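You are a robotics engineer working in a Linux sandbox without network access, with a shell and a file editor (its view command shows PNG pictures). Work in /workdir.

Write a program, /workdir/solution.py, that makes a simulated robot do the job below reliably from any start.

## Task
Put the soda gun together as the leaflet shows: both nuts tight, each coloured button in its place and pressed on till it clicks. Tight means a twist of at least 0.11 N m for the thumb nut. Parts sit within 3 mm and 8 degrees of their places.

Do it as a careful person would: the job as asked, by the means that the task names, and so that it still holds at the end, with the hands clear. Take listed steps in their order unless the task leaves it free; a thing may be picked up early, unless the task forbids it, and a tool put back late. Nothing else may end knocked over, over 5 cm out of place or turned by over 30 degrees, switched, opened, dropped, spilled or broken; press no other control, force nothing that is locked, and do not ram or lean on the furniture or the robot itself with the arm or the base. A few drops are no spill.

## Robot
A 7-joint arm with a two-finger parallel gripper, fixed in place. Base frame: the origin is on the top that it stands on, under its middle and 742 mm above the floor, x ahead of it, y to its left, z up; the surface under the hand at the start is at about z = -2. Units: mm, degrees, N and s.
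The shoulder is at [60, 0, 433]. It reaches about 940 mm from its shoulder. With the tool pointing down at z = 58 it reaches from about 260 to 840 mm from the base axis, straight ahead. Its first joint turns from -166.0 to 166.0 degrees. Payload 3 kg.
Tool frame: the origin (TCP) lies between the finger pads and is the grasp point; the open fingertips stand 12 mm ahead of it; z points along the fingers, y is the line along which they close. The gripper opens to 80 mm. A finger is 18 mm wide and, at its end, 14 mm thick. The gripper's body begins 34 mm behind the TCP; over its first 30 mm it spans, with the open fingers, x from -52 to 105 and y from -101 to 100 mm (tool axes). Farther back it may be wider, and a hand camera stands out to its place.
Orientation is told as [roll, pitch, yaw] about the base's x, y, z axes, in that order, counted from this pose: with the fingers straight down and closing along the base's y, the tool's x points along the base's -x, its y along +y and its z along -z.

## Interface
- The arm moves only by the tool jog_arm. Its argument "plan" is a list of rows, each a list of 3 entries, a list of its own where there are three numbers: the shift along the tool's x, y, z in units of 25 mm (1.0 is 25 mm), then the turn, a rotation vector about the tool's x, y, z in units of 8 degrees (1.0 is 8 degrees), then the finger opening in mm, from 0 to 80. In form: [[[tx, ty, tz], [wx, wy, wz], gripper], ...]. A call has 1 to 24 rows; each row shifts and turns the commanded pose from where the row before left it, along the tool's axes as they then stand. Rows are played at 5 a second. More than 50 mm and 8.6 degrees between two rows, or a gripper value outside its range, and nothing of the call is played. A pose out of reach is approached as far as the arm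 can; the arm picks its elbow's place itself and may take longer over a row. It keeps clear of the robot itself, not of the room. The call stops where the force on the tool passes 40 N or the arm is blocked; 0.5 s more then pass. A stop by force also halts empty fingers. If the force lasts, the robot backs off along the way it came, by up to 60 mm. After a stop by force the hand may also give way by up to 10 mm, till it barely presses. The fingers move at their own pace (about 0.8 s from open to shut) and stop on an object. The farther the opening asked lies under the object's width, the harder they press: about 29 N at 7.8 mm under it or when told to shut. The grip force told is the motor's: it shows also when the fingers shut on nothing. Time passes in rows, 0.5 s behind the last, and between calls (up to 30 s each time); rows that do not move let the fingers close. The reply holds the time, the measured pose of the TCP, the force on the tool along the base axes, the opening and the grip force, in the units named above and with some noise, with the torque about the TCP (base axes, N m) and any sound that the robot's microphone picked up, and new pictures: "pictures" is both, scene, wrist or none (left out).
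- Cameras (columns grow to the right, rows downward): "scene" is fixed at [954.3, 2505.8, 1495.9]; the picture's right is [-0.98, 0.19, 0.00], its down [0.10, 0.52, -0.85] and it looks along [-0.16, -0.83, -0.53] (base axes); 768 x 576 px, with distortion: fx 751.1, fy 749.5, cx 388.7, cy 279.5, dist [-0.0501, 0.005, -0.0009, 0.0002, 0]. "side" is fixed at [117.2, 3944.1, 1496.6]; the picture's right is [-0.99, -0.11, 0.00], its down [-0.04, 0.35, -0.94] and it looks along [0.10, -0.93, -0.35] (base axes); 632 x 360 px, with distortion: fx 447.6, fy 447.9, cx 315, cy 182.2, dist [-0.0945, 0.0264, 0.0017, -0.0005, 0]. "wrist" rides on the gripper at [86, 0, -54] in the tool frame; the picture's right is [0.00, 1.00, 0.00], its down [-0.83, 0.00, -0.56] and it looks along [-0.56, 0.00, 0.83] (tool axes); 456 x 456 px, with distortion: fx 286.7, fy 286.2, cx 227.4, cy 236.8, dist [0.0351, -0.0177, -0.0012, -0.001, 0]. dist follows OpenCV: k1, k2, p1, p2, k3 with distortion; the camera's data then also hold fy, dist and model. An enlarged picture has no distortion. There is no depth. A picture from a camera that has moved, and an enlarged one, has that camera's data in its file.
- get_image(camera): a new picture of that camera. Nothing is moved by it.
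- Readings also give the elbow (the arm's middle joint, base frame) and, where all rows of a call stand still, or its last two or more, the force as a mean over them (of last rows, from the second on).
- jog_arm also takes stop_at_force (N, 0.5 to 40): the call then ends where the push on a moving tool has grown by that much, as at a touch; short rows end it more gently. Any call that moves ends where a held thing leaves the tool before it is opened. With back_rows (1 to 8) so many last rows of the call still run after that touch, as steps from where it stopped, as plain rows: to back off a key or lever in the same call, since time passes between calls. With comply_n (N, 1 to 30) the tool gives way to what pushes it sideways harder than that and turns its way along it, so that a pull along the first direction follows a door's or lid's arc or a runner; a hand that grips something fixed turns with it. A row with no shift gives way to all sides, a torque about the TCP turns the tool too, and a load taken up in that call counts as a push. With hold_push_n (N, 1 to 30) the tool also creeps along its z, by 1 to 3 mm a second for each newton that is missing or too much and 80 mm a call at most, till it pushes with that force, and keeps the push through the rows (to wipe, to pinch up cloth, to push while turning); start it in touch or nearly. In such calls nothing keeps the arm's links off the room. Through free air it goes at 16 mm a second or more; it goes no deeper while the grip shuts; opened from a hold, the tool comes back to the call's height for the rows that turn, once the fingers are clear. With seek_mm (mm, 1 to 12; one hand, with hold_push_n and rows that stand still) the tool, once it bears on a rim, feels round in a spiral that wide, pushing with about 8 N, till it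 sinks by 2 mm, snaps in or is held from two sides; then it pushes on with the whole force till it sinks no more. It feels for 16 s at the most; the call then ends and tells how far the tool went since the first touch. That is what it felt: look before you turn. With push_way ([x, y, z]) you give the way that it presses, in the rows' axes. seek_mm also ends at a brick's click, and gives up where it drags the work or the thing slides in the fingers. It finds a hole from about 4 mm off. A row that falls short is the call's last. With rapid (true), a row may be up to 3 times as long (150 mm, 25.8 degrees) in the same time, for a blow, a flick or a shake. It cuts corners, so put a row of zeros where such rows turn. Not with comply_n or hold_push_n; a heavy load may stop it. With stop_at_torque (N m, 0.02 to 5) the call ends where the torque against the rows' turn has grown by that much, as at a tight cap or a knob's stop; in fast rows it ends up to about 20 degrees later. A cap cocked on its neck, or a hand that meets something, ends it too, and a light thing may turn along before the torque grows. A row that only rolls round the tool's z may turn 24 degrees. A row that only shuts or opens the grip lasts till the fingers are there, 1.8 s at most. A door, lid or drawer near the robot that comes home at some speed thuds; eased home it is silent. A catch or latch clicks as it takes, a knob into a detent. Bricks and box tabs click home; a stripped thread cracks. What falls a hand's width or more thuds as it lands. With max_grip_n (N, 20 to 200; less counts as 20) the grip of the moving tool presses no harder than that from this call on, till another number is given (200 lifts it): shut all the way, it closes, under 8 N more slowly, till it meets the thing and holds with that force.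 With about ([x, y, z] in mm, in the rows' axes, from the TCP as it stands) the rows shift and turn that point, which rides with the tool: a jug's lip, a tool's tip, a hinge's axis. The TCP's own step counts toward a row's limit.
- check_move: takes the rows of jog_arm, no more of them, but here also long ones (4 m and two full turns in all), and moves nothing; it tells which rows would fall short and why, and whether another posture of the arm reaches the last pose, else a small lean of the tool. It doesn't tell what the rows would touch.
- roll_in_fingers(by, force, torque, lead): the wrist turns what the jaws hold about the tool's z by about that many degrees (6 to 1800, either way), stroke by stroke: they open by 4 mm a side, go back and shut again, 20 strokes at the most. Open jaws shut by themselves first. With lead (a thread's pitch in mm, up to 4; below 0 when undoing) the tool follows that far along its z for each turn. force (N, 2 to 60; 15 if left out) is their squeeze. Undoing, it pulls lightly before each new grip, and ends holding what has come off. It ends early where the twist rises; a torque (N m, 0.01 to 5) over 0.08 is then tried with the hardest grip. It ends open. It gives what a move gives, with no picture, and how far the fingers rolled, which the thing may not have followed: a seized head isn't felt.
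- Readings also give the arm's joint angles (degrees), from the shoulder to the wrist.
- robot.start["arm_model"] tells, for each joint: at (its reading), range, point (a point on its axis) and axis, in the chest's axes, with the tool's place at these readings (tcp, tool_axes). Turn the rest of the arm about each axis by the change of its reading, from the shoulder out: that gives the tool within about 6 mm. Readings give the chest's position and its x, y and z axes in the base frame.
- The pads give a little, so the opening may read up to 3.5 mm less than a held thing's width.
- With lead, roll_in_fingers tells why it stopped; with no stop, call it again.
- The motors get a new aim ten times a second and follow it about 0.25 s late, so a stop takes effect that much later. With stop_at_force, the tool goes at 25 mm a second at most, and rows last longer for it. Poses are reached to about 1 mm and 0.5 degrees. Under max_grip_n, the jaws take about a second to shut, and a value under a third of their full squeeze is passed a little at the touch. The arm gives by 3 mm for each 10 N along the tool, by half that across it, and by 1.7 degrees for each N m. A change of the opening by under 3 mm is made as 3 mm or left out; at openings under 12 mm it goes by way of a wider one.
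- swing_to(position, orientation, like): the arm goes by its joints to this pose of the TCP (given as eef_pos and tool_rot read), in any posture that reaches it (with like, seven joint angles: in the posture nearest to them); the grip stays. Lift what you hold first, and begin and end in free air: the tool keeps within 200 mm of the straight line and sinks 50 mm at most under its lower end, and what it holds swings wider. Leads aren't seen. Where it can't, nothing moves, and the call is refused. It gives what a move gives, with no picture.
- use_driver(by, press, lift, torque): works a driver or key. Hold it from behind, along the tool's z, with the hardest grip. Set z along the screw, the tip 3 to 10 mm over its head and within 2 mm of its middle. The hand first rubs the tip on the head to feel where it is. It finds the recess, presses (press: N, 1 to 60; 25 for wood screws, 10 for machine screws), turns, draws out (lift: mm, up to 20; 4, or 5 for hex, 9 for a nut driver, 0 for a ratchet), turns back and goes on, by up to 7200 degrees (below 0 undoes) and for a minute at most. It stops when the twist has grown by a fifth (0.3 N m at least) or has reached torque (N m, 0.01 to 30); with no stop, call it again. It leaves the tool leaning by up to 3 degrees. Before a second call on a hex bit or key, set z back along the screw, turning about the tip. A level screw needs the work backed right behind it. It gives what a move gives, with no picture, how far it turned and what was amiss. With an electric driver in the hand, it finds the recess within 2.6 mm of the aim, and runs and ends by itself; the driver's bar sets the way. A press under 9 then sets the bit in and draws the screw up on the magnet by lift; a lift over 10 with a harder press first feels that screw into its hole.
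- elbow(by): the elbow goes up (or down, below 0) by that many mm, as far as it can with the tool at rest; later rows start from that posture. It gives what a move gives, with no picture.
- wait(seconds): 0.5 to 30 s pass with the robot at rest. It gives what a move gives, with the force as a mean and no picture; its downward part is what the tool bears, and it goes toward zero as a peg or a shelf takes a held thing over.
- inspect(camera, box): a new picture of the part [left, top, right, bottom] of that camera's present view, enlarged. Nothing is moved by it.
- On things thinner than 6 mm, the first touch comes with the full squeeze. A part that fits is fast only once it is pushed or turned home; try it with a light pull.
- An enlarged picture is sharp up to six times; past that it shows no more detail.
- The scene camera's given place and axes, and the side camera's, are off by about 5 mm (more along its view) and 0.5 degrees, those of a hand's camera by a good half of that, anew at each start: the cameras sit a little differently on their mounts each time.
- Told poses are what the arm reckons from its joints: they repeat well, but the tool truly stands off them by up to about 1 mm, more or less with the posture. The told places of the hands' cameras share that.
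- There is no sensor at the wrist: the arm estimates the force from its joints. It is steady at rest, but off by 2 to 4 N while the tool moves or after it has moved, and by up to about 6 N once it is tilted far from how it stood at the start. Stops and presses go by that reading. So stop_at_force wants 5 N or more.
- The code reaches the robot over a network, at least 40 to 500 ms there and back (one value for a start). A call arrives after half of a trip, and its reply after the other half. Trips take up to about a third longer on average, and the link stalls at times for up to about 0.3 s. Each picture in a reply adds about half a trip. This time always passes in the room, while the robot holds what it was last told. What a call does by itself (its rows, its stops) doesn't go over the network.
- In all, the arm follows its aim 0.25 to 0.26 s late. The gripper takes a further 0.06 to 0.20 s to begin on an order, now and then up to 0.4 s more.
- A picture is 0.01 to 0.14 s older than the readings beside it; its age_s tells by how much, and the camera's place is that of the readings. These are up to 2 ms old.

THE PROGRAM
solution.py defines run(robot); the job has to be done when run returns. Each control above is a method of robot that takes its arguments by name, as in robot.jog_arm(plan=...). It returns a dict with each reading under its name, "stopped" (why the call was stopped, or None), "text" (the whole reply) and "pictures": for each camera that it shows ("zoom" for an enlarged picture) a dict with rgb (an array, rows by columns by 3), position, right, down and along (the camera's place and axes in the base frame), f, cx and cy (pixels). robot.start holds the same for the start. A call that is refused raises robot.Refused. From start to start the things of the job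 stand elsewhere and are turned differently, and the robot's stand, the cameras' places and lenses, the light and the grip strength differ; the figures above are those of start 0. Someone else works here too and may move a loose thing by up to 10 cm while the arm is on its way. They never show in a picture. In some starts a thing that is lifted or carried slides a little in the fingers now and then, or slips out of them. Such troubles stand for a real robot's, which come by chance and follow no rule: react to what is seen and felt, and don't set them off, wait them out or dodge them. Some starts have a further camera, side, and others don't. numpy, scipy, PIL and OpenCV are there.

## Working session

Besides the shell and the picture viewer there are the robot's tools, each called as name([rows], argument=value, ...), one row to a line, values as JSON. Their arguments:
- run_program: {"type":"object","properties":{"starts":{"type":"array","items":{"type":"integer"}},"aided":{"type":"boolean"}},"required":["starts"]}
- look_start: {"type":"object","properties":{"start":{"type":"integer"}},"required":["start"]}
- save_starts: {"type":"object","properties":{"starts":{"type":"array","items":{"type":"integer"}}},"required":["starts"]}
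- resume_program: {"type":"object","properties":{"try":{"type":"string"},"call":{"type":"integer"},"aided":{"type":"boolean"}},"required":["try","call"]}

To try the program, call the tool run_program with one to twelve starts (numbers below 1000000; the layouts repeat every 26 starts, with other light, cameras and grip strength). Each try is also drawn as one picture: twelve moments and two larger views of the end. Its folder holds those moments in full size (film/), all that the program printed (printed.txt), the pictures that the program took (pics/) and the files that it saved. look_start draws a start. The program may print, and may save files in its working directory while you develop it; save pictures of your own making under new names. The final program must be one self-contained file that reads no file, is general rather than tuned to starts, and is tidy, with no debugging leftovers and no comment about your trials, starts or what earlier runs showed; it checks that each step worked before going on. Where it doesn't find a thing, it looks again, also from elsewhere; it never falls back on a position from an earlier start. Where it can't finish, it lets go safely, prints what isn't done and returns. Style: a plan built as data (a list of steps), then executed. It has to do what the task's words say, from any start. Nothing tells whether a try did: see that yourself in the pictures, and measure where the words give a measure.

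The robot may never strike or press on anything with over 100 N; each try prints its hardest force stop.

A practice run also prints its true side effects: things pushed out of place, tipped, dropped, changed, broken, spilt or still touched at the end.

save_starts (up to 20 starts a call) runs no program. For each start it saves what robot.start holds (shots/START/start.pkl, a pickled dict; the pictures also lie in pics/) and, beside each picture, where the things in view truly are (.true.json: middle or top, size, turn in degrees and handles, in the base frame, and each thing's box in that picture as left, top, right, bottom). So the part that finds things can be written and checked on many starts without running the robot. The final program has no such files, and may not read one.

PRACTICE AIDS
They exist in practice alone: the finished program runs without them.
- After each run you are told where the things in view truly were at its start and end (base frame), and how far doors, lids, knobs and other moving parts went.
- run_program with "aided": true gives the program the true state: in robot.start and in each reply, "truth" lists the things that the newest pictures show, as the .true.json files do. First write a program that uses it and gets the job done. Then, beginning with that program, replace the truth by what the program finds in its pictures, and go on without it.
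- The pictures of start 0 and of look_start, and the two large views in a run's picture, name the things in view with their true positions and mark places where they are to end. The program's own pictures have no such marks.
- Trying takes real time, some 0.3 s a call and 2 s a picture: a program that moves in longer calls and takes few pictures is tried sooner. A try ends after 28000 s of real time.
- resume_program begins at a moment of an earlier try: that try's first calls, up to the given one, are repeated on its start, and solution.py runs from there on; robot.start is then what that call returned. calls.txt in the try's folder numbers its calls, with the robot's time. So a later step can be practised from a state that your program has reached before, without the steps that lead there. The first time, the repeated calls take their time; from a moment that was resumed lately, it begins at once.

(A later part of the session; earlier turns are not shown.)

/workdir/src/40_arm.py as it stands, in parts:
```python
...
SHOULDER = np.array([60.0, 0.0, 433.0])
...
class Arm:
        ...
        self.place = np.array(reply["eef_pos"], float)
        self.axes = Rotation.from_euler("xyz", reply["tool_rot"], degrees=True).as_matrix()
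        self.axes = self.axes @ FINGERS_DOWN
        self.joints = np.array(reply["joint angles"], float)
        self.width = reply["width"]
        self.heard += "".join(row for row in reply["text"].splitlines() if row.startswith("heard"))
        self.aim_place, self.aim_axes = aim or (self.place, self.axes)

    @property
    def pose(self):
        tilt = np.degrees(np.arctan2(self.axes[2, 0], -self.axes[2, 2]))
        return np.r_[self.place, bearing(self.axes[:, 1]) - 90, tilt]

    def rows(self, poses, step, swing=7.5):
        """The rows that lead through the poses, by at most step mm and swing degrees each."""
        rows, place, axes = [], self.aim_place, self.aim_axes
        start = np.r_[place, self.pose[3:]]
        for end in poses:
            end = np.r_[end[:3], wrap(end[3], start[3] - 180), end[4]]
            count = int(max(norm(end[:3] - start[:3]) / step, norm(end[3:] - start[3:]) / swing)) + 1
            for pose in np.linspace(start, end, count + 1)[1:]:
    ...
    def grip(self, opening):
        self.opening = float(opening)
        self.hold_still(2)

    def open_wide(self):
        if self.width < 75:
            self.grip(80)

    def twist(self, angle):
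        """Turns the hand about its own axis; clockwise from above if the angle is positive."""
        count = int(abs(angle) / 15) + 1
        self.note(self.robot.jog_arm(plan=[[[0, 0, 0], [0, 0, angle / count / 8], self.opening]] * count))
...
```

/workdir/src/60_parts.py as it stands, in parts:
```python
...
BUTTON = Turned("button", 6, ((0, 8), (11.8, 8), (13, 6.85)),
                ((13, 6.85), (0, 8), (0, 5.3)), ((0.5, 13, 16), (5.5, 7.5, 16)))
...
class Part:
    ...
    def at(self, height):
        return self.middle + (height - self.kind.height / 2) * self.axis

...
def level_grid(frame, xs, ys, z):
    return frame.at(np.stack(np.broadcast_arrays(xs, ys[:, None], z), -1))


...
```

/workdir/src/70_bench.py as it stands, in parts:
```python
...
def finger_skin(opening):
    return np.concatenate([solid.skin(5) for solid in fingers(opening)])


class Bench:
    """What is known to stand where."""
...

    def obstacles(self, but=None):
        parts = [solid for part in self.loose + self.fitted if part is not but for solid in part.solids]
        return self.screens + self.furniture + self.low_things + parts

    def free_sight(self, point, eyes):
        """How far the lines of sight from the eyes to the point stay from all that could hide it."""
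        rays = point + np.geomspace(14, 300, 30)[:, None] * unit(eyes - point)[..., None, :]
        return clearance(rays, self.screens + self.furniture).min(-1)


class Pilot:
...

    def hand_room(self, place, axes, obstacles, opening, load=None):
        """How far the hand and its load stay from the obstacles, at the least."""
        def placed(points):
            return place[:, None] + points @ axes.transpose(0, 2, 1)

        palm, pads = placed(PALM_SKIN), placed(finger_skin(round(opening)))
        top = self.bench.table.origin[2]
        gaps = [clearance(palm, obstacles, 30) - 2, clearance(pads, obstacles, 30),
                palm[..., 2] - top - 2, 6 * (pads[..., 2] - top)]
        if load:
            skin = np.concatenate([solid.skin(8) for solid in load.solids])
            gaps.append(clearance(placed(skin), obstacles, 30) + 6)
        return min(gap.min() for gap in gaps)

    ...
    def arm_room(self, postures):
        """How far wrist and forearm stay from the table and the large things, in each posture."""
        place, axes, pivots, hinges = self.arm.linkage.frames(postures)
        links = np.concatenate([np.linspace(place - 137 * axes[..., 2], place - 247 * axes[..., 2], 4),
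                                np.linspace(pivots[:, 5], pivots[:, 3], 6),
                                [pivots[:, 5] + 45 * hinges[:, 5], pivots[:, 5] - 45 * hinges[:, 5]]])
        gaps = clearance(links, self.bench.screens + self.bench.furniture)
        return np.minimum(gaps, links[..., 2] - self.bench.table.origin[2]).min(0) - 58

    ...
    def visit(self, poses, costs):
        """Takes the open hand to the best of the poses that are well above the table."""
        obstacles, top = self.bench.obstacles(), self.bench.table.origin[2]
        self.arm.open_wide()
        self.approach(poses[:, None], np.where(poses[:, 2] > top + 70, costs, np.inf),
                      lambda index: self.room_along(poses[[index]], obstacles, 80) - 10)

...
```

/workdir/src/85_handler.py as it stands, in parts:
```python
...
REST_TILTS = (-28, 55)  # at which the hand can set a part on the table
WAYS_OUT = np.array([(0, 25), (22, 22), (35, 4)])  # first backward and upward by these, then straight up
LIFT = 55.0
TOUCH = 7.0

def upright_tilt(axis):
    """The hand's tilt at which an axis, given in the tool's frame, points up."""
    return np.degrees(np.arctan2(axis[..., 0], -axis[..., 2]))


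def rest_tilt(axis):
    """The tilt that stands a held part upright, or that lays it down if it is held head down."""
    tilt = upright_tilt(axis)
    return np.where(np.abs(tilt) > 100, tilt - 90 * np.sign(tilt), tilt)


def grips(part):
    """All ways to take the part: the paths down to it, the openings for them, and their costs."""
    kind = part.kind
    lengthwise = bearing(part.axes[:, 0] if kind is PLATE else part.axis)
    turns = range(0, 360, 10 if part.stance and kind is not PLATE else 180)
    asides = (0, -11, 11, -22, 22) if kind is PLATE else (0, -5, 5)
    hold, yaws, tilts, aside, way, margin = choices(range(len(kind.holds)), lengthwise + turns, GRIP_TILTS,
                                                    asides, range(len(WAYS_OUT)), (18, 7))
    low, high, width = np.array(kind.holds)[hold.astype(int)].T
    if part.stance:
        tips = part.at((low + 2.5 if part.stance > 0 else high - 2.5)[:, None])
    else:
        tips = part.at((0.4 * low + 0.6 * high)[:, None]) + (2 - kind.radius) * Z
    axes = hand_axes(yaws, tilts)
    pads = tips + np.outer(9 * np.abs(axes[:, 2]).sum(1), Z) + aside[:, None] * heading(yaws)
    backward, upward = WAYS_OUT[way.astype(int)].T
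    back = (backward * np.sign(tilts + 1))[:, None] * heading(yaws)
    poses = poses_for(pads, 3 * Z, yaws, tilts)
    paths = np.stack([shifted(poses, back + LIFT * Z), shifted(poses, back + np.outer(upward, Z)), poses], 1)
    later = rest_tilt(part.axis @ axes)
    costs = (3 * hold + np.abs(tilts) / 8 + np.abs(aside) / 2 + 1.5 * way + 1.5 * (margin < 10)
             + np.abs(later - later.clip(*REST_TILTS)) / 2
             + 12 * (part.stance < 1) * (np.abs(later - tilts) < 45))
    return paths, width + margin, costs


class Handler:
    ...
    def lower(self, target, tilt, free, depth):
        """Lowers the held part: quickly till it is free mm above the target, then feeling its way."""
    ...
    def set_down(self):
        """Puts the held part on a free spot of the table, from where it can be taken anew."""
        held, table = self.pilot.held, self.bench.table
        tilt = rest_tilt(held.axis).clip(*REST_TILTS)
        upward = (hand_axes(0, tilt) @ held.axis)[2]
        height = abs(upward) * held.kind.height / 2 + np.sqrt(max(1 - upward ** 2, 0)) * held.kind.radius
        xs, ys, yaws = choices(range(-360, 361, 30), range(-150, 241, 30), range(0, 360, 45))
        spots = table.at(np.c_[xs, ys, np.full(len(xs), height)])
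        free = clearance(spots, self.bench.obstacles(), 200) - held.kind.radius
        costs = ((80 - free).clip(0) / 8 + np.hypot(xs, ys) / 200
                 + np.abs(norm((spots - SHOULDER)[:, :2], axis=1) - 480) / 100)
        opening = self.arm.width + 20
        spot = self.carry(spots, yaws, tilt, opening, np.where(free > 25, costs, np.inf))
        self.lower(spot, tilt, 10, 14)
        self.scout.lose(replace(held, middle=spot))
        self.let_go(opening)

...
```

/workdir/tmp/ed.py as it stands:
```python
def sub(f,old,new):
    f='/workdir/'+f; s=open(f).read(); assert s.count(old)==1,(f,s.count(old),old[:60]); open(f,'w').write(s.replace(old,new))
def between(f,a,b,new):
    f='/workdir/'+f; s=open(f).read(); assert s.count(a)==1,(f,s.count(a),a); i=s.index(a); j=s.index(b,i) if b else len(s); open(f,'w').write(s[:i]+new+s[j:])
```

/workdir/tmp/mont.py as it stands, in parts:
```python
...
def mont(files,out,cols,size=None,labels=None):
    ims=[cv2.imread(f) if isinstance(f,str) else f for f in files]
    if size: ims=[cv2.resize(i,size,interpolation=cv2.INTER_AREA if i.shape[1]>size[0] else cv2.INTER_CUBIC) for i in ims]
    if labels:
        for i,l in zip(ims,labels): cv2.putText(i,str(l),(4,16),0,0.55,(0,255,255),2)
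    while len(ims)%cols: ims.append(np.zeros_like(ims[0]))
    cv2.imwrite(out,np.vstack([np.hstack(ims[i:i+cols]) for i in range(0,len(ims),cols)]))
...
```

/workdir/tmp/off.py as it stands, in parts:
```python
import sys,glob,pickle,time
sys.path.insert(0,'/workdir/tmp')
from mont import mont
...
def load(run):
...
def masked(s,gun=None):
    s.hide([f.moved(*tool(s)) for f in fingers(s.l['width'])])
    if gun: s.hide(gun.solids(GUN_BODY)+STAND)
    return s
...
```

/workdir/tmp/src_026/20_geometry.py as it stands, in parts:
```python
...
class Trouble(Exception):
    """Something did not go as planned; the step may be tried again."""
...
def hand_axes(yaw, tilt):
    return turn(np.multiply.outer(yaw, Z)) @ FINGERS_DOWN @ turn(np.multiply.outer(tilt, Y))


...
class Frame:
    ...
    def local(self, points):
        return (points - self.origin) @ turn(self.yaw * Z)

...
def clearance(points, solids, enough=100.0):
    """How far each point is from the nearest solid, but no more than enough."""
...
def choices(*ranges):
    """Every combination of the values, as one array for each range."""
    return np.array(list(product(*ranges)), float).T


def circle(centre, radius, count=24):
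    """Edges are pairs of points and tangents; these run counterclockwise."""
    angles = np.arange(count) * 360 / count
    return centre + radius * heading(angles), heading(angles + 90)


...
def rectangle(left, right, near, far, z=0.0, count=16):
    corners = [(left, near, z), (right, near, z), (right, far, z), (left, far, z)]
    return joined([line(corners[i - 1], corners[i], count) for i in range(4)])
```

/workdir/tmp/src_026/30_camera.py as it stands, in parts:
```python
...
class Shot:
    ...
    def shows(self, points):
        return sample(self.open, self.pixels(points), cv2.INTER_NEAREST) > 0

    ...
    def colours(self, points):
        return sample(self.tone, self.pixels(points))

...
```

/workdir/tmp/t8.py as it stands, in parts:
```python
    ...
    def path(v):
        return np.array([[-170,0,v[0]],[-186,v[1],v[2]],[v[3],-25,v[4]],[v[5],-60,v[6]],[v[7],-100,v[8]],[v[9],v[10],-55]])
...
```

```bash
cd /workdir && python3 - <<'E'
import sys; sys.path.insert(0,'/workdir/tmp')
from ed import *
f='src/85_handler.py'
sub(f,'''LIFT = 55.0
''','''# What it costs to hold a part so that it is upright at that tilt; the dear ones need a second grip.
LEAN_COSTS = ((-180, 60), (-128, 36), (-48, 30), (-38, 6), (-28, 0), (55, 0), (75, 8), (85, 30), (152, 30),
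              (180, 60))
LIFT = 55.0
''')
between(f,'def rest_tilt','def grips','''def rest_tilt(held):
    """The hand's tilt for setting the part down: on its foot if it will stand, else on its side."""
    tilt = upright_tilt(held.axis)
    if abs(tilt - tilt.clip(*REST_TILTS)) > 45 * held.kind.radius / held.kind.height:
        tilt -= 90 * np.sign(tilt)
    return tilt.clip(*REST_TILTS)


''')
between(f,'    later = rest_tilt','    return paths, width','''    costs = (3 * hold + np.abs(tilts) / 8 + np.abs(aside) / 2 + 1.5 * way + 1.5 * (margin < 10)
             + 3 * (kind is BUTTON) * (tilts != 0)
             + np.interp(upright_tilt(part.axis @ axes), *zip(*LEAN_COSTS)))
''')
between(f,'        tilt = rest_tilt(held.axis)','        opening = self.arm.width + 20','''        tilt = rest_tilt(held)
        up = hand_axes(0, tilt)[2]
        height = max(abs(up @ held.axis) * held.kind.height / 2 + norm(np.cross(up, held.axis)) * held.kind.radius,
                     ((held.middle - finger_skin(0)) @ up).max() + 1.5)
        xs, ys, yaws = choices(range(-360, 361, 40), range(-160, 241, 40), range(0, 360, 45))
        spots = table.at(np.c_[xs, ys, np.full(len(xs), height)])
        obstacles = self.bench.obstacles()
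        free = clearance(spots, obstacles, 200) - held.kind.radius
        costs = ((70 - free).clip(0) / 8 + (170 - clearance(spots + 70 * Z, self.bench.large_things, 170)) / 12
                 + np.hypot(xs, ys) / 150 + np.abs(norm((spots - SHOULDER)[:, :2], axis=1) - 480) / 70)
''')
sub(f,'self.lower(spot, tilt, 10, 14)','self.lower(spot, tilt, 10, 12)')
f='src/70_bench.py'
sub(f,'''    def obstacles(self''','''    @property
    def large_things(self):
        return self.screens + self.furniture

    def obstacles(self''')
sub(f,'return self.screens + self.furniture + self.low_things','return self.large_things + self.low_things')
sub(f,'clearance(rays, self.screens + self.furniture)','clearance(rays, self.large_things)')
sub(f,'self.bench.screens + self.bench.furniture','self.bench.large_things')
sub('src/90_fitter.py','self.bench.screens + self.bench.furniture','self.bench.large_things')
sub(f,'''        """Takes the open hand to the best of the poses that are well above the table."""
        obstacles, top = self.bench.obstacles(), self.bench.table.origin[2]
        self.arm.open_wide()
''','''        """Takes the open hand to the best of the poses that are well above the table."""
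        obstacles, top = self.bench.obstacles(), self.bench.table.origin[2]
        self.open_wide()
''')
sub(f,'''    def hand_room(self''','''    def open_wide(self):
        if self.held:
            raise Trouble(f"the {self.held.kind.name} is still in the hand")
        if self.arm.width < 75:
            self.arm.grip(80)

    def hand_room(self''')
sub('src/40_arm.py','''    def open_wide(self):
        if self.width < 75:
            self.grip(80)

''','')
sub('src/85_handler.py','arm.open_wide()','pilot.open_wide()')
E
cat tmp/g1.py; cat > tmp/t.py <<'E'
exec(open('/workdir/tmp/off.py').read())
ims=[];lab=[]
for run in ['028_start169','028_start165','028_start158','027_start133','027_start149','028_start178']:
    S,ex,gun=load(run); table=Bench(gun).table; xs,ys=np.arange(-700,700,3.5),np.arange(560,-450,-3.5); G=level_grid(table,xs,ys,0); acc=0;n=1e-3
    for s in [s for s in S[:38] if s.tag in('map_furniture','sweep')]+[S[0]]:
        masked(s); w=s.shows(G)[...,None]*(0.01 if s is S[0] else 1); acc=acc+s.colours(G)*w; n=n+w
    im=(acc/n)[...,::-1].astype(np.uint8).copy(); b=table.local(SHOULDER); cv2.circle(im,(int((b[0]+700)/3.5),int((560-b[1])/3.5)),int(480/3.5),(0,255,0),1)
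    cv2.rectangle(im,(int(340/3.5),int(320/3.5)),(int(1060/3.5),int(720/3.5)),(0,0,255),1)
    ims.append(im);lab.append(run[9:])
mont(ims,'tmp/a.png',3,(400,289),lab)
E
python3 tmp/t.py
```

```text
exec(open('/workdir/tmp/off.py').read())
import os,json
class Fake(Arm):
    def __init__(s,start):
        s.linkage=Linkage(start); s.width=80; s.opening=80; s.n=0; s.swing(s.linkage.postures_for(np.array([450,0,430,0,0.]))[0])
    def swing(s,q):
        s.joints=q; (s.place,),(s.axes,),_,_=s.linkage.frames(q[None]); s.n+=1
if not os.path.exists('tmp/lay.pkl'):
    D={}
    for st,run in sorted(RUNS.items()):
        S,ex,gun=load(run); b=Bench(gun); W=[masked(s,gun) for s in S if s.tag=='wide']
        tr=list(ex['truth'])
        for f in glob.glob('shots/%d/pics/*.true.json'%st): tr+=json.load(open(f))['things']
        D[st%26]=dict(st=st,gun=(gun.origin,gun.yaw),fur=[s.__dict__ for s in spot_leaflet(W,b.table)],rack=[s.__dict__ for s in spot_rack(W,b.table)],truth=tr)
    pickle.dump(D,open('tmp/lay.pkl','wb'))
D=pickle.load(open('tmp/lay.pkl','rb'))
start=pickle.load(open('shots/0/start.pkl','rb'))
def world(l):
    d=D[l]; b=Bench(Frame(*d['gun'])); b.furniture=[Solid(**s) for s in d['fur']]; b.low_things+=[Solid(**s) for s in d['rack']]
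    for t in d['truth']:
        k={'valve':VALVE,'thumb nut':NUT,'button plate':PLATE}.get(t['name'],BUTTON if t['name'].endswith(' button') else None)
        c=np.array(t['centre'])
        if k and not any(norm(p.middle-c)<6 for p in b.loose):
            lying=k is VALVE and t['foot_top_z'][1]-t['foot_top_z'][0]<25
            b.loose.append(Part(k,c,axes_about(heading(b.gun.yaw+{21:92.,23:-105.,15:-5.}[l])) if lying else turn(t['yaw']*Z)))
    return b
if __name__=='__main__':
  for l in sorted(D)[int(sys.argv[1])::2]:
    b=world(l); arm=Fake(start); pilot=Pilot(arm,b); out=[]; t0=time.time(); N=len(b.loose)
    for kind in KINDS:
        for part in sorted([p for p in b.loose if p.kind is kind], key=lambda one: -clearance(one.middle + 15 * Z, b.obstacles(one))):
            paths,op,costs=grips(part); hidden=b.free_sight(part.middle,eyes_at(paths[:,0]))<6; obs=b.obstacles(but=part); n=[0]
            def room(i):
                n[0]+=1
                return pilot.room_along(paths[i],obs,op[i],part.relative_to(paths[i,-1,:3],hand_axes(*paths[i,-1,3:])))
            tag='%s%s(%d,%d)r%d'%(kind.name[:1] if kind is not PLATE else 'P','' if part.stance else 'L',*b.gun.local(part.middle)[:2],norm((part.middle-SHOULDER)[:2]))
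            try:
                i=pilot.approach(paths,costs+3*hidden,room)
                if costs[i]>5 or room(i)<5 or hidden[i] or abs(arm.joints[[2,4]]).max()>60: out.append('%s t%d c%.0f o%d rm%.1f q%d,%d%s'%(tag,paths[i,0,4],costs[i],op[i],room(i),*arm.joints[[2,4]],' H'*int(hidden[i])))
            except NoWay: out.append(tag+' NOWAY n%d'%n[0])
            b.loose.remove(part)
    print(l,N,'%.0fs'%(time.time()-t0),' | '.join(out),flush=True)
```

View /workdir/tmp/a.png

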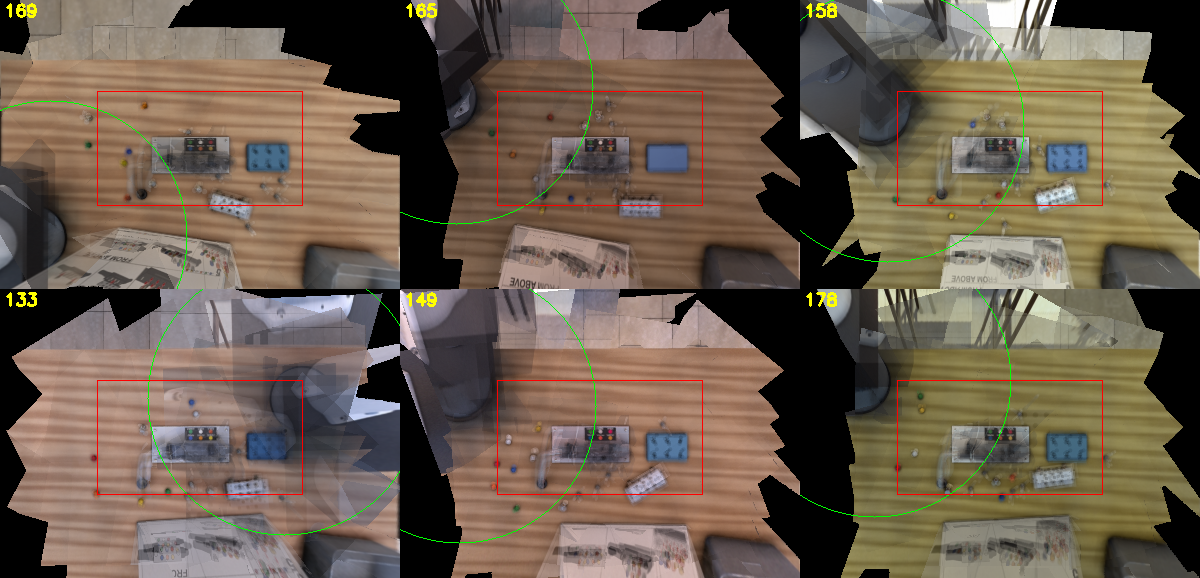

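```bash
cd /workdir && wc -l src/*.py && cat src/85_handler.py
```

```text
   20 src/10_head.py
  152 src/20_geometry.py
  110 src/30_camera.py
  224 src/40_arm.py
   76 src/50_gun.py
  309 src/60_parts.py
  189 src/70_bench.py
  156 src/80_scout.py
  208 src/85_handler.py
  218 src/90_fitter.py
 1662 total
# ---------------------------------------------------------------- picking up and putting down

GRIP_TILTS = (0, 15, -15, 28, -28, 38, 45, 52)
REST_TILTS = (-28, 55)  # at which the hand can set a part on the table
WAYS_OUT = np.array([(0, 25), (22, 22), (35, 4)])  # first backward and upward by these, then straight up
# What it costs to hold a part so that it is upright at that tilt; the dear ones need a second grip.
LEAN_COSTS = ((-180, 60), (-128, 36), (-48, 30), (-38, 6), (-28, 0), (55, 0), (75, 8), (85, 30), (152, 30),
              (180, 60))
LIFT = 55.0
TOUCH = 7.0


def upright_tilt(axis):
    """The hand's tilt at which an axis, given in the tool's frame, points up."""
    return np.degrees(np.arctan2(axis[..., 0], -axis[..., 2]))


def rest_tilt(held):
    """The hand's tilt for setting the part down: on its foot if it will stand, else on its side."""
    tilt = upright_tilt(held.axis)
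    if abs(tilt - tilt.clip(*REST_TILTS)) > 45 * held.kind.radius / held.kind.height:
        tilt -= 90 * np.sign(tilt)
    return tilt.clip(*REST_TILTS)


def grips(part):
    """All ways to take the part: the paths down to it, the openings for them, and their costs."""
    kind = part.kind
    lengthwise = bearing(part.axes[:, 0] if kind is PLATE else part.axis)
    turns = range(0, 360, 10 if part.stance and kind is not PLATE else 180)
    asides = (0, -11, 11, -22, 22) if kind is PLATE else (0, -5, 5)
    hold, yaws, tilts, aside, way, margin = choices(range(len(kind.holds)), lengthwise + turns, GRIP_TILTS,
                                                    asides, range(len(WAYS_OUT)), (18, 7))
    low, high, width = np.array(kind.holds)[hold.astype(int)].T
    if part.stance:
        tips = part.at((low + 2.5 if part.stance > 0 else high - 2.5)[:, None])
    else:
        tips = part.at((0.4 * low + 0.6 * high)[:, None]) + (2 - kind.radius) * Z
    axes = hand_axes(yaws, tilts)
    pads = tips + np.outer(9 * np.abs(axes[:, 2]).sum(1), Z) + aside[:, None] * heading(yaws)
    backward, upward = WAYS_OUT[way.astype(int)].T
    back = (backward * np.sign(tilts + 1))[:, None] * heading(yaws)
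    poses = poses_for(pads, 3 * Z, yaws, tilts)
    paths = np.stack([shifted(poses, back + LIFT * Z), shifted(poses, back + np.outer(upward, Z)), poses], 1)
    costs = (3 * hold + np.abs(tilts) / 8 + np.abs(aside) / 2 + 1.5 * way + 1.5 * (margin < 10)
             + 3 * (kind is BUTTON) * (tilts != 0)
             + np.interp(upright_tilt(part.axis @ axes), *zip(*LEAN_COSTS)))
    return paths, width + margin, costs


class Handler:
    """Takes parts from the table, and lowers them on to things."""

    def __init__(self, pilot, scout):
        self.pilot, self.scout, self.arm, self.bench = pilot, scout, pilot.arm, pilot.bench
        self.way_out, self.clear_height = [], None  # back to free air: through these poses, then up

    def pick(self, part):
        """Takes the part, after a last look at it from above the grip."""
        arm, pilot = self.arm, self.pilot
        paths, openings, costs = grips(part)
        hidden = self.bench.free_sight(part.middle, eyes_at(paths[:, 0])) < 6
        obstacles = self.bench.obstacles(but=part)

        def room(index):
            load = part.relative_to(paths[index, -1, :3], hand_axes(*paths[index, -1, 3:]))
            return pilot.room_along(paths[index], obstacles, openings[index], load)

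        pilot.open_wide()
        index = pilot.approach(paths, costs + 3 * hidden, room)
        seen = part if hidden[index] else self.look_again(part)
        self.bench.loose.remove(part)
        hover, near, pose = shifted(paths[index], seen.middle - part.middle)
        self.way_out, self.clear_height = [near], hover[2]
        try:
            arm.grip(openings[index])
            arm.move(near, shifted(pose, 3 * unit(near - pose)[:3]), stop_at_force=12)
            arm.move(pose, step=1.5, stop_at_force=12)
            held = seen.relative_to(arm.place, arm.axes)
            arm.grip(0)
            if not any(-4 < arm.width - width < 1.5 for _, _, width in part.kind.holds):
                raise Trouble(f"the fingers missed the {part.kind.name}")
        except Trouble:
            self.scout.lose(seen)
            arm.grip(openings[index])
            raise
        pilot.held = held.nudged(np.r_[-held.middle[1] * Y, 0, 0, 0])
        if part.kind is PLATE:
            self.bench.low_things.append(PLATE_REST.moved(part.middle, part.axes))
        self.rise()

    def drag(self, part):
        """Draws a part that cannot be gripped toward open ground, with the shut fingers on its top."""
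        arm, obstacles = self.arm, self.bench.obstacles(but=part)
        ways, yaws, aside, beside = choices(range(0, 360, 30), range(0, 360, 10), (0, -5, 5), (0, -10, 10))
        shifts = (16 if part.kind is PLATE else 32) * heading(ways)
        top = part.middle + (part.kind.height / 2 if part.stance else part.kind.radius) * Z
        poses = poses_for(top, np.c_[aside, beside, 0 * yaws + 12], yaws, 0 * yaws)
        paths = np.stack([shifted(poses, LIFT * Z), poses, shifted(poses, shifts)], 1)
        costs = (np.hypot(aside, beside) - clearance(top + shifts + 35 * Z, obstacles)) / 4
        blocked = clearance(part.middle + shifts, obstacles) < min(part.kind.radius, 10) + 3
        arm.grip(0)
        index = self.pilot.approach(paths, np.where(blocked, np.inf, costs),
                                    lambda index: self.pilot.room_along(paths[index], obstacles, 0))
        hover, pose, _ = paths[index]
        self.scout.lose(part, shifts[index] / 2)
        self.clear_height = hover[2]
        arm.move(shifted(pose, 4 * Z), stop_at_force=12)
        arm.go(shifted(pose, -6 * Z), step=0.6, stop_at_force=5)
        arm.move(shifted(arm.pose, shifts[index] - 1.5 * Z), step=3, stop_at_force=20)
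        self.rise()

    def look_again(self, part):
        """The part as it is seen from here; it is given up as lost if it has gone."""
        shot = self.pilot.snapshot(part.middle, 22 + part.kind.radius)
        seen = refine(slide(part, shot, 3, Z), [shot], ON_TABLE[:3], (1, 0.5))
        if seen.score < FAIR or norm(seen.middle - part.middle) > 3:
            self.scout.lose(part)
            raise Trouble(f"the {part.kind.name} is no longer where it was")
        return seen

    def check_grip(self):
        """Looks how the held part sits between the fingers."""
        arm = self.arm
        part = self.pilot.held.moved(arm.place, arm.axes)
        shot = arm.shoot(part.middle, 20 + part.kind.radius)
        closing, still = arm.axes[:, 1], np.zeros(3)
        freedom = np.array([np.r_[np.cross(closing, Z), still], np.r_[closing / 2, still],
                            np.r_[still, 2 * closing], np.r_[2 * Z, still]])
        seen = refine(part, [shot], freedom[:3])
        best = seen.score + 0.1
        for lean in range(-40, 41, 8):
            slid = refine(slide(part.nudged(np.r_[still, lean * closing]), shot, 12), [shot], freedom, (0.7, 0.4))
            if slid.score - abs(lean) / 150 > best:
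                seen, best = slid, slid.score - abs(lean) / 150
        if seen.score < FAINT:
            raise Trouble(f"the {part.kind.name} does not sit well in the fingers")
        self.pilot.held = seen.relative_to(arm.place, arm.axes)

    def carry(self, targets, yaws, tilt, opening, costs=0):
        """Brings the held part's middle above the best of the targets, and gives that target."""
        held, obstacles = self.pilot.held, self.bench.obstacles()
        poses = poses_for(targets, held.middle, yaws, np.full(len(yaws), tilt))
        paths = np.stack([shifted(poses, LIFT * Z), poses], 1)
        return targets[self.pilot.approach(
            paths, costs, lambda index: self.pilot.room_along(paths[index], obstacles, opening))]

    def lower(self, target, tilt, free, depth):
        """Lowers the held part: quickly till it is free mm above the target, then feeling its way."""
        arm = self.arm
        pose = poses_for(target, self.pilot.held.middle, bearing(arm.aim_axes[:, 1]) - 90, tilt)
        self.clear_height = pose[2] + LIFT
        arm.move(shifted(pose, (free + 15) * Z), shifted(pose, (free + 2) * Z), step=12)
        arm.move(shifted(pose, free * Z), step=1.5)
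        arm.go(shifted(pose, (free - depth) * Z), step=1.2, stop_at_force=TOUCH)

    def height_above(self, target):
        return (self.arm.place + self.arm.axes @ self.pilot.held.middle - target)[2]

    def feel_in(self):
        """Feels round for the seat, with a part that bears on its rim."""
        self.arm.hold_still(3, hold_push_n=8, seek_mm=4, push_way=(-Z @ self.arm.axes).tolist())

    def let_go(self, opening):
        self.arm.grip(opening)
        self.pilot.held = None
        self.rise()

    def rise(self):
        """Takes the hand back into free air."""
        if self.clear_height is not None:
            poses = self.way_out or [np.r_[self.arm.aim_place, self.arm.pose[3:]]]
            self.way_out = []
            self.arm.move(*poses, np.r_[poses[-1][:2], self.clear_height, poses[-1][3:]], step=12)
            self.clear_height = None

    def set_down(self):
        """Puts the held part on a free spot of the table, from where it can be taken anew."""
        held, table = self.pilot.held, self.bench.table
        tilt = rest_tilt(held)
        up = hand_axes(0, tilt)[2]
        height = max(abs(up @ held.axis) * held.kind.height / 2 + norm(np.cross(up, held.axis)) * held.kind.radius,
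                     ((held.middle - finger_skin(0)) @ up).max() + 1.5)
        xs, ys, yaws = choices(range(-360, 361, 40), range(-160, 241, 40), range(0, 360, 45))
        spots = table.at(np.c_[xs, ys, np.full(len(xs), height)])
        obstacles = self.bench.obstacles()
        free = clearance(spots, obstacles, 200) - held.kind.radius
        costs = ((70 - free).clip(0) / 8 + (170 - clearance(spots + 70 * Z, self.bench.large_things, 170)) / 12
                 + np.hypot(xs, ys) / 150 + np.abs(norm((spots - SHOULDER)[:, :2], axis=1) - 480) / 70)
        opening = self.arm.width + 20
        spot = self.carry(spots, yaws, tilt, opening, np.where(free > 25, costs, np.inf))
        self.lower(spot, tilt, 10, 12)
        self.scout.lose(replace(held, middle=spot))
        self.let_go(opening)

    def recover(self):
        """Gets the hand back into free air, and empties it."""
        self.arm.hold_still(2)
        if self.pilot.held and self.arm.width < 4:
            self.scout.lose(self.pilot.held.moved(self.arm.place, self.arm.axes))
            self.pilot.held = None
        self.rise()
        if self.pilot.held:
            with suppress(Trouble):
                self.check_grip()
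            self.set_down()
```

```bash
cd /workdir && cat src/90_fitter.py src/70_bench.py
```

```text
# ---------------------------------------------------------------- putting the gun together

TIGHT = 0.11  # N m
PRESS = 33.0
TRIES = 7


@dataclass(frozen=True)
class Fitting:
    """How a kind of part goes on. Heights are counted from where the part ends up.

    entry: where it first meets the gun. release: down to where the fingers take it.
    caught: below which it is surely in or on its seat. rest: the most that is left once it is let go.
    """
    entry: float
    release: float
    caught: float
    rest: float
    opening: float


FITTINGS = {VALVE: Fitting(18, 8, 14, 3, 18), PLATE: Fitting(18, -2, 6, 2.5, 68),
            NUT: Fitting(9, 2, 7.6, 8.2, 27), BUTTON: Fitting(8, 0, 5, 4.5, 22)}


@dataclass(frozen=True)
class Seat:
    """Where the foot of a part ends up, in the gun's frame."""
    kind: object
    foot: tuple
    colour: str = None


class Fitter:
    """The actions that the plan is made of. Each raises Trouble unless it is seen to have worked."""

    def __init__(self, robot):
        self.arm = Arm(robot)
        self.bench = self.pilot = self.scout = self.handler = None
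        self.offered = {}  # the part that was last brought to each seat

    def find_gun(self):
        self.bench = Bench(measure_gun(self.arm))
        self.pilot = Pilot(self.arm, self.bench)
        self.scout = Scout(self.pilot)
        self.handler = Handler(self.pilot, self.scout)
        self.scout.map_furniture()

    def seated(self, seat):
        """The part as it is to end up."""
        return standing(seat.kind, self.bench.gun.at(seat.foot), self.bench.gun.yaw)

    def height_on(self, seat, limit):
        """How much too high the part on the seat is; infinite if none is seen there.

        As long as that seems to be over the limit, the seat is pictured from another side.
        """
        part = replace(self.seated(seat), sunk=-1 - seat.foot[2])
        top, radius = part.at(seat.kind.height), 18 + seat.kind.radius
        shots, height = [], np.inf
        while height > limit and len(shots) < 3:
            shots.append(self.pilot.look(top, radius, 170, shots) if shots else self.pilot.snapshot(top, radius))
            toward = unit(shots[-1].eye - top) * [1, 1, 0]
            seen = likeliest(slide(part.moved(lift * Z, np.eye(3)), shots[-1], 2, toward) for lift in (0, 3, 6))
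            if seen.score > FAIR and norm(toward) > 0.37:
                height = min(height, (seen.middle - part.middle)[2])
        return height

    def fetch(self, seat):
        """Takes a part for the seat, the one with most room round it first."""
        parts = self.scout.find(seat.kind, seat.colour)
        parts.sort(key=lambda part: -clearance(part.middle + 15 * Z, self.bench.obstacles(but=part)))
        for part in parts:
            with suppress(NoWay):
                self.handler.pick(part)
                return
        self.handler.drag(parts[0])
        raise Trouble(f"the {seat.kind.name} had to be drawn clear first")

    def offer(self, seat):
        """Lowers the held part on to its seat, and lets it go once it has caught."""
        handler, pilot, fitting = self.handler, self.pilot, FITTINGS[seat.kind]
        target = self.seated(seat).middle
        yaws = self.bench.gun.yaw + np.arange(0, 360, 180 if seat.kind is PLATE else 7.5)
        handler.carry(np.tile(target + max(fitting.release, 0) * Z, (len(yaws), 1)), yaws,
                      upright_tilt(pilot.held.axis), fitting.opening)
        handler.check_grip()
        tilt = upright_tilt(pilot.held.axis)
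        if abs(tilt - self.arm.pose[4]) > 12:
            raise Trouble(f"the {seat.kind.name} has turned in the fingers")
        self.offered[seat] = pilot.held
        handler.lower(target, tilt, fitting.entry + 4, fitting.entry + 4 - fitting.release)
        if handler.height_above(target) > fitting.caught:
            handler.feel_in()
        if handler.height_above(target) > fitting.caught:
            raise Trouble(f"the {seat.kind.name} did not go on")
        handler.let_go(fitting.opening)

    def put_on(self, seat):
        """Fetches a part and puts it on its seat."""
        rest = FITTINGS[seat.kind].rest
        if seat not in self.offered or self.height_on(seat, rest) > rest:
            self.fetch(seat)
            self.offer(seat)
            if self.height_on(seat, rest) > rest:
                self.scout.lose(self.seated(seat))
                raise Trouble(f"the {seat.kind.name} is not on its seat")
        self.bench.fitted.append(replace(self.seated(seat), colour=self.offered[seat].colour))

    def reach_down(self, tips, opening):
        """Brings the upright fingers' tips down to that point, and gives their pose."""
        self.arm.grip(opening)
        yaws = self.arm.pose[3] + np.arange(0, 360, 15)
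        poses = poses_for(tips, 12 * Z, yaws, 0 * yaws)
        paths = np.stack([shifted(poses, 45 * Z), poses], 1)
        solids = self.bench.large_things
        _, pose = paths[self.pilot.approach(
            paths, 0, lambda index: self.pilot.room_along(paths[index], solids, opening))]
        self.handler.clear_height = pose[2] + 45
        self.arm.move(shifted(pose, 14 * Z), step=12)
        self.arm.move(pose, step=3, stop_at_force=12)
        return pose

    def run_down(self, seat):
        """Rolls the nut down its stud, till it is seen on the plate and the twist has risen."""
        firm, rest = False, FITTINGS[NUT].rest
        for _ in range(8):
            height = self.height_on(seat, 1.5 if firm else rest)
            if firm and height <= 1.5:
                return
            if height > rest:
                self.bench.fitted.pop()
                self.put_on(seat)
            self.reach_down(self.seated(seat).at(15 + np.clip(height, 0, 5) / 2), 32)
            firm = self.arm.roll(by=900, lead=0.8, torque=TIGHT + 0.03)
            self.handler.rise()
        raise Trouble("the nut does not go down")

    def tighten(self, seat):
        """Turns the nut on with the hardest grip till the fingers slip, and then tries its twist."""
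        arm = self.arm
        self.reach_down(self.seated(seat).at(14.2), 29)
        for _ in range(4):
            arm.twist(arm.linkage.low[6] + 65 - arm.joints[6])
            arm.grip(0)
            arm.twist(180)
            arm.grip(29)
        firm = arm.roll(by=360, force=40, torque=TIGHT + 0.015)
        self.handler.rise()
        if not firm:
            raise Trouble("the nut is not tight yet")

    def press(self, seat):
        """Presses the button on with the shut fingers, and listens for its click."""
        self.arm.heard = ""
        pose = self.reach_down(self.seated(seat).at(BUTTON.height + 6), 0)
        self.arm.go(shifted(pose, -23 * Z), step=1.05, stop_at_force=PRESS)
        self.handler.rise()
        limit = 2.5 if "snap" in self.arm.heard or "click" in self.arm.heard else 0.8
        if self.height_on(seat, limit) > limit:
            raise Trouble("the button has not clicked home")

    def stand_clear(self):
        self.pilot.look(self.bench.gun.origin, 100, 330)

    def recover(self):
        if self.handler:
            self.handler.recover()


@dataclass(frozen=True)
class Step:
    name: str
    action: object
    arguments: tuple = ()


def make_plan():
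    """The leaflet's steps, in its order."""
    valves = [Seat(VALVE, tuple(bore - 18 * Z)) for bore in BORES]
    nuts = [Seat(NUT, tuple(stud + 6 * Z)) for stud in STUDS]
    buttons = [Seat(BUTTON, tuple(bore + 10 * Z), colour) for bore, colour in zip(BORES, COLOURS)]
    plan = [Step("find the gun", Fitter.find_gun)]
    for number, seat in enumerate(valves, 1):
        plan += [Step(f"put in valve {number}", Fitter.put_on, (seat,))]
    plan += [Step("put on the button plate", Fitter.put_on, (Seat(PLATE, (0, 0, 0)),))]
    for number, seat in enumerate(nuts, 1):
        plan += [Step(f"put on thumb nut {number}", Fitter.put_on, (seat,)),
                 Step(f"run down thumb nut {number}", Fitter.run_down, (seat,)),
                 Step(f"tighten thumb nut {number}", Fitter.tighten, (seat,))]
    for seat in buttons:
        plan += [Step(f"put on the {seat.colour} button", Fitter.put_on, (seat,)),
                 Step(f"press the {seat.colour} button home", Fitter.press, (seat,))]
    return plan + [Step("take the hand away", Fitter.stand_clear)]


def carry_out(step, fitter, setbacks):
    """Tries the step several times, and tells whether it was done."""
    for _ in range(TRIES):
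        try:
            step.action(fitter, *step.arguments)
            return True
        except setbacks as setback:
            print(f"{step.name}: {setback}")
        for _ in range(3):
            with suppress(*setbacks):
                fitter.recover()
                break
    return False


def run(robot):
    fitter, plan = Fitter(robot), make_plan()
    for index, step in enumerate(plan):
        if not carry_out(step, fitter, (Trouble, robot.Refused)):
            print("Not done: " + "; ".join(left.name for left in plan[index:]))
            return
    print("The soda gun is put together.")
# ---------------------------------------------------------------- getting about

PALM_SKIN = np.concatenate([solid.skin(12) for solid in PALM])
# Ever wider ways round: least height, least and greatest radius, share of the tilt that is kept.
DETOURS = ((0, 0, 999, 1), (120, 0, 999, 1), (160, 330, 740, 1), (200, 380, 680, 1), (230, 400, 640, 0),
           (400, 430, 620, 0))


@lru_cache(maxsize=None)
def finger_skin(opening):
    return np.concatenate([solid.skin(5) for solid in fingers(opening)])


class Bench:
    """What is known to stand where."""

    def __init__(self, gun):
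        self.gun = gun
        self.table = Frame(gun.origin - GUN_HEIGHT * Z, gun.yaw)
        self.screens = STAND + gun.solids(GUN_BODY)
        self.furniture = self.table.solids([box((-400, 400), (-500, -230), (0, 300))])
        self.low_things = gun.solids(GUN_FITTINGS)
        self.ledges = gun.solids([BASE_PLATE, GUN_HEAD])
        self.loose, self.fitted = [], []

    def floor(self, points):
        """The height of the table, or of the highest flat thing, under the points."""
        heights = np.full(points.shape[:-1], self.table.origin[2])
        for ledge in self.ledges + [part.solids[0] for part in self.fitted if part.kind is PLATE]:
            local = (points - ledge.middle) @ ledge.axes
            over = (np.abs(local) < ledge.half)[..., :2].all(-1) & (local[..., 2] > -ledge.half[2])
            heights = np.where(over, heights.clip(ledge.middle[2] + ledge.half[2]), heights)
        return heights

    def missing(self):
        """The kinds of which not every part is accounted for."""
        known = [part.kind for part in self.loose + self.fitted]
        return [kind for kind in KINDS if known.count(kind) < kind.count]

    @property
    def large_things(self):
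        return self.screens + self.furniture

    def obstacles(self, but=None):
        parts = [solid for part in self.loose + self.fitted if part is not but for solid in part.solids]
        return self.large_things + self.low_things + parts

    def free_sight(self, point, eyes):
        """How far the lines of sight from the eyes to the point stay from all that could hide it."""
        rays = point + np.geomspace(14, 300, 30)[:, None] * unit(eyes - point)[..., None, :]
        return clearance(rays, self.large_things).min(-1)


class Pilot:
    """Chooses poses that are clear and within reach, and takes the hand there."""

    def __init__(self, arm, bench):
        self.arm, self.bench = arm, bench
        self.held = None  # the part between the fingers, in the tool's frame

    def open_wide(self):
        if self.held:
            raise Trouble(f"the {self.held.kind.name} is still in the hand")
        if self.arm.width < 75:
            self.arm.grip(80)

    def hand_room(self, place, axes, obstacles, opening, load=None):
        """How far the hand and its load stay from the obstacles, at the least."""
        def placed(points):
            return place[:, None] + points @ axes.transpose(0, 2, 1)

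        palm, pads = placed(PALM_SKIN), placed(finger_skin(round(opening)))
        top = self.bench.table.origin[2]
        gaps = [clearance(palm, obstacles, 30) - 2, clearance(pads, obstacles, 30),
                palm[..., 2] - top - 2, 6 * (pads[..., 2] - top)]
        if load:
            skin = np.concatenate([solid.skin(8) for solid in load.solids])
            gaps.append(clearance(placed(skin), obstacles, 30) + 6)
        return min(gap.min() for gap in gaps)

    def room_along(self, path, *conditions):
        """The same along straight lines through poses, of which the last is likely the tightest."""
        def room(poses):
            return self.hand_room(poses[:, :3], hand_axes(poses[:, 3], poses[:, 4]), *conditions)

        at_end = room(path[-1:])
        return at_end if at_end < 0.5 or len(path) == 1 else room(stations(path, 9))

    def arm_room(self, postures):
        """How far wrist and forearm stay from the table and the large things, in each posture."""
        place, axes, pivots, hinges = self.arm.linkage.frames(postures)
        links = np.concatenate([np.linspace(place - 137 * axes[..., 2], place - 247 * axes[..., 2], 4),
                                np.linspace(pivots[:, 5], pivots[:, 3], 6),
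                                [pivots[:, 5] + 45 * hinges[:, 5], pivots[:, 5] - 45 * hinges[:, 5]]])
        gaps = clearance(links, self.bench.large_things)
        return np.minimum(gaps, links[..., 2] - self.bench.table.origin[2]).min(0) - 58

    def posture_for(self, path):
        """The best posture at the path's first pose from which the arm can follow it, or None."""
        linkage, rated = self.arm.linkage, []
        ends = linkage.postures_for(path[-1])
        if len(ends):
            rooms = self.arm_room(ends)
            costs = linkage.discomfort(ends) + 3 * (20 - rooms).clip(0)
            rated = [ends[index] for index in costs.argsort() if rooms[index] > 0]
        starts = (start for end in rated for start in linkage.solve(path[0], end[None])
                  if np.abs(start - end).max() < 40 and self.arm_room(start[None])[0] > 0)
        return next(starts, None)

    def route(self, goal, last):
        """Postures that lead to the goal and its posture, as low as is safe."""
        arm, top = self.arm, self.bench.table.origin[2]
        obstacles = self.bench.obstacles() + [box((-2e3, 2e3), (-2e3, 2e3), (top - 200, top + 40))]

        def rooms(postures):
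            hand = self.hand_room(*arm.linkage.frames(postures)[:2], obstacles, arm.width, self.held)
            return np.array([hand, self.arm_room(postures).min()])

        ends = np.array([arm.joints, last])
        needed = np.minimum(20, rooms(ends) - 1)
        for height, near, far, lean in DETOURS:
            over = np.array([arm.pose, goal]) * [1, 1, 1, 1, lean]
            offsets = over[:, :2] - SHOULDER[:2]
            over[:, :2] = SHOULDER[:2] + unit(offsets) * norm(offsets, axis=1)[:, None].clip(near, far)
            over[:, 2] = over[:, 2].clip(top + height)
            stops = [stop for pose, end in zip(over, ends) for stop in arm.linkage.solve(pose, end[None])
                     if np.abs(stop - end).max() > 1]
            if (rooms(stations([ends[0], *stops, last], 2 / LEVERS)) >= needed).all():
                return [*stops, last]
        raise NoWay("no clear way was found")

    def approach(self, paths, costs, room):
        """Goes to the first pose of the best of the paths, and gives that path's index.

        room(index) tells how many mm a path has to spare; the fewer, the more it costs.
        """
        costs = (costs + strain(paths.reshape(-1, 5)).reshape(len(paths), -1).max(1)
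                 + np.abs(wrap(paths[:, 0, 3] - self.arm.pose[3])) / 200)
        queue = sorted((cost, True, index) for index, cost in enumerate(costs) if np.isfinite(cost))
        failed = np.zeros((0, 5))
        while queue and len(failed) < 150:
            cost, unchecked, index = heapq.heappop(queue)
            path = paths[index]
            if (np.abs(failed - path[-1]) < [12, 12, 12, 1, 1]).all(1).any():
                continue
            if unchecked:
                spare = room(index)
                if spare > 0.5:
                    heapq.heappush(queue, (cost + max(20 / spare - 2, 0), False, index))
                continue
            posture = self.posture_for(path)
            if posture is not None:
                with suppress(NoWay):
                    for stop in self.route(path[0], posture):
                        self.arm.swing(stop)
                    if len(path) == 1 or self.arm.can_follow(path[1:]):
                        return index
            failed = np.r_[failed, path[-1:]]
        raise NoWay("no clear way was found")

    def visit(self, poses, costs):
        """Takes the open hand to the best of the poses that are well above the table."""
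        obstacles, top = self.bench.obstacles(), self.bench.table.origin[2]
        self.open_wide()
        self.approach(poses[:, None], np.where(poses[:, 2] > top + 70, costs, np.inf),
                      lambda index: self.room_along(poses[[index]], obstacles, 80) - 10)

    def look(self, point, radius, distance, others=(), side=None):
        """A slanting picture of the point, from another direction than the other shots."""
        farther, yaws, tilts = choices((0, 60, 130, 230), range(0, 360, 15), (-20, -10, 0, 10, 20, 30))
        poses = view_poses(point, distance + farther, yaws, tilts)
        eyes = eyes_at(poses)
        ways = unit(eyes - point)
        costs = farther / 100 + np.abs(tilts) / 15 + (18 - self.bench.free_sight(point, eyes)).clip(0) / 2
        for shot in others:
            costs += 8 * (0.7 - norm(ways - unit(shot.eye - point), axis=1)).clip(0)
        if side is not None:
            costs -= 4 * ways @ side
        self.visit(poses, costs)
        return self.snapshot(point, radius)

    def snapshot(self, point, radius):
        """A picture from here, with all ruled out that stands before the point."""
        shot = self.arm.shoot(point, radius)
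        ray = point + np.outer((0, 10), unit(shot.eye - point))
        return shot.hide([solid for solid in self.bench.screens
                          if radius > 100 or np.diff(solid.distance(ray))[0] < 0])
```

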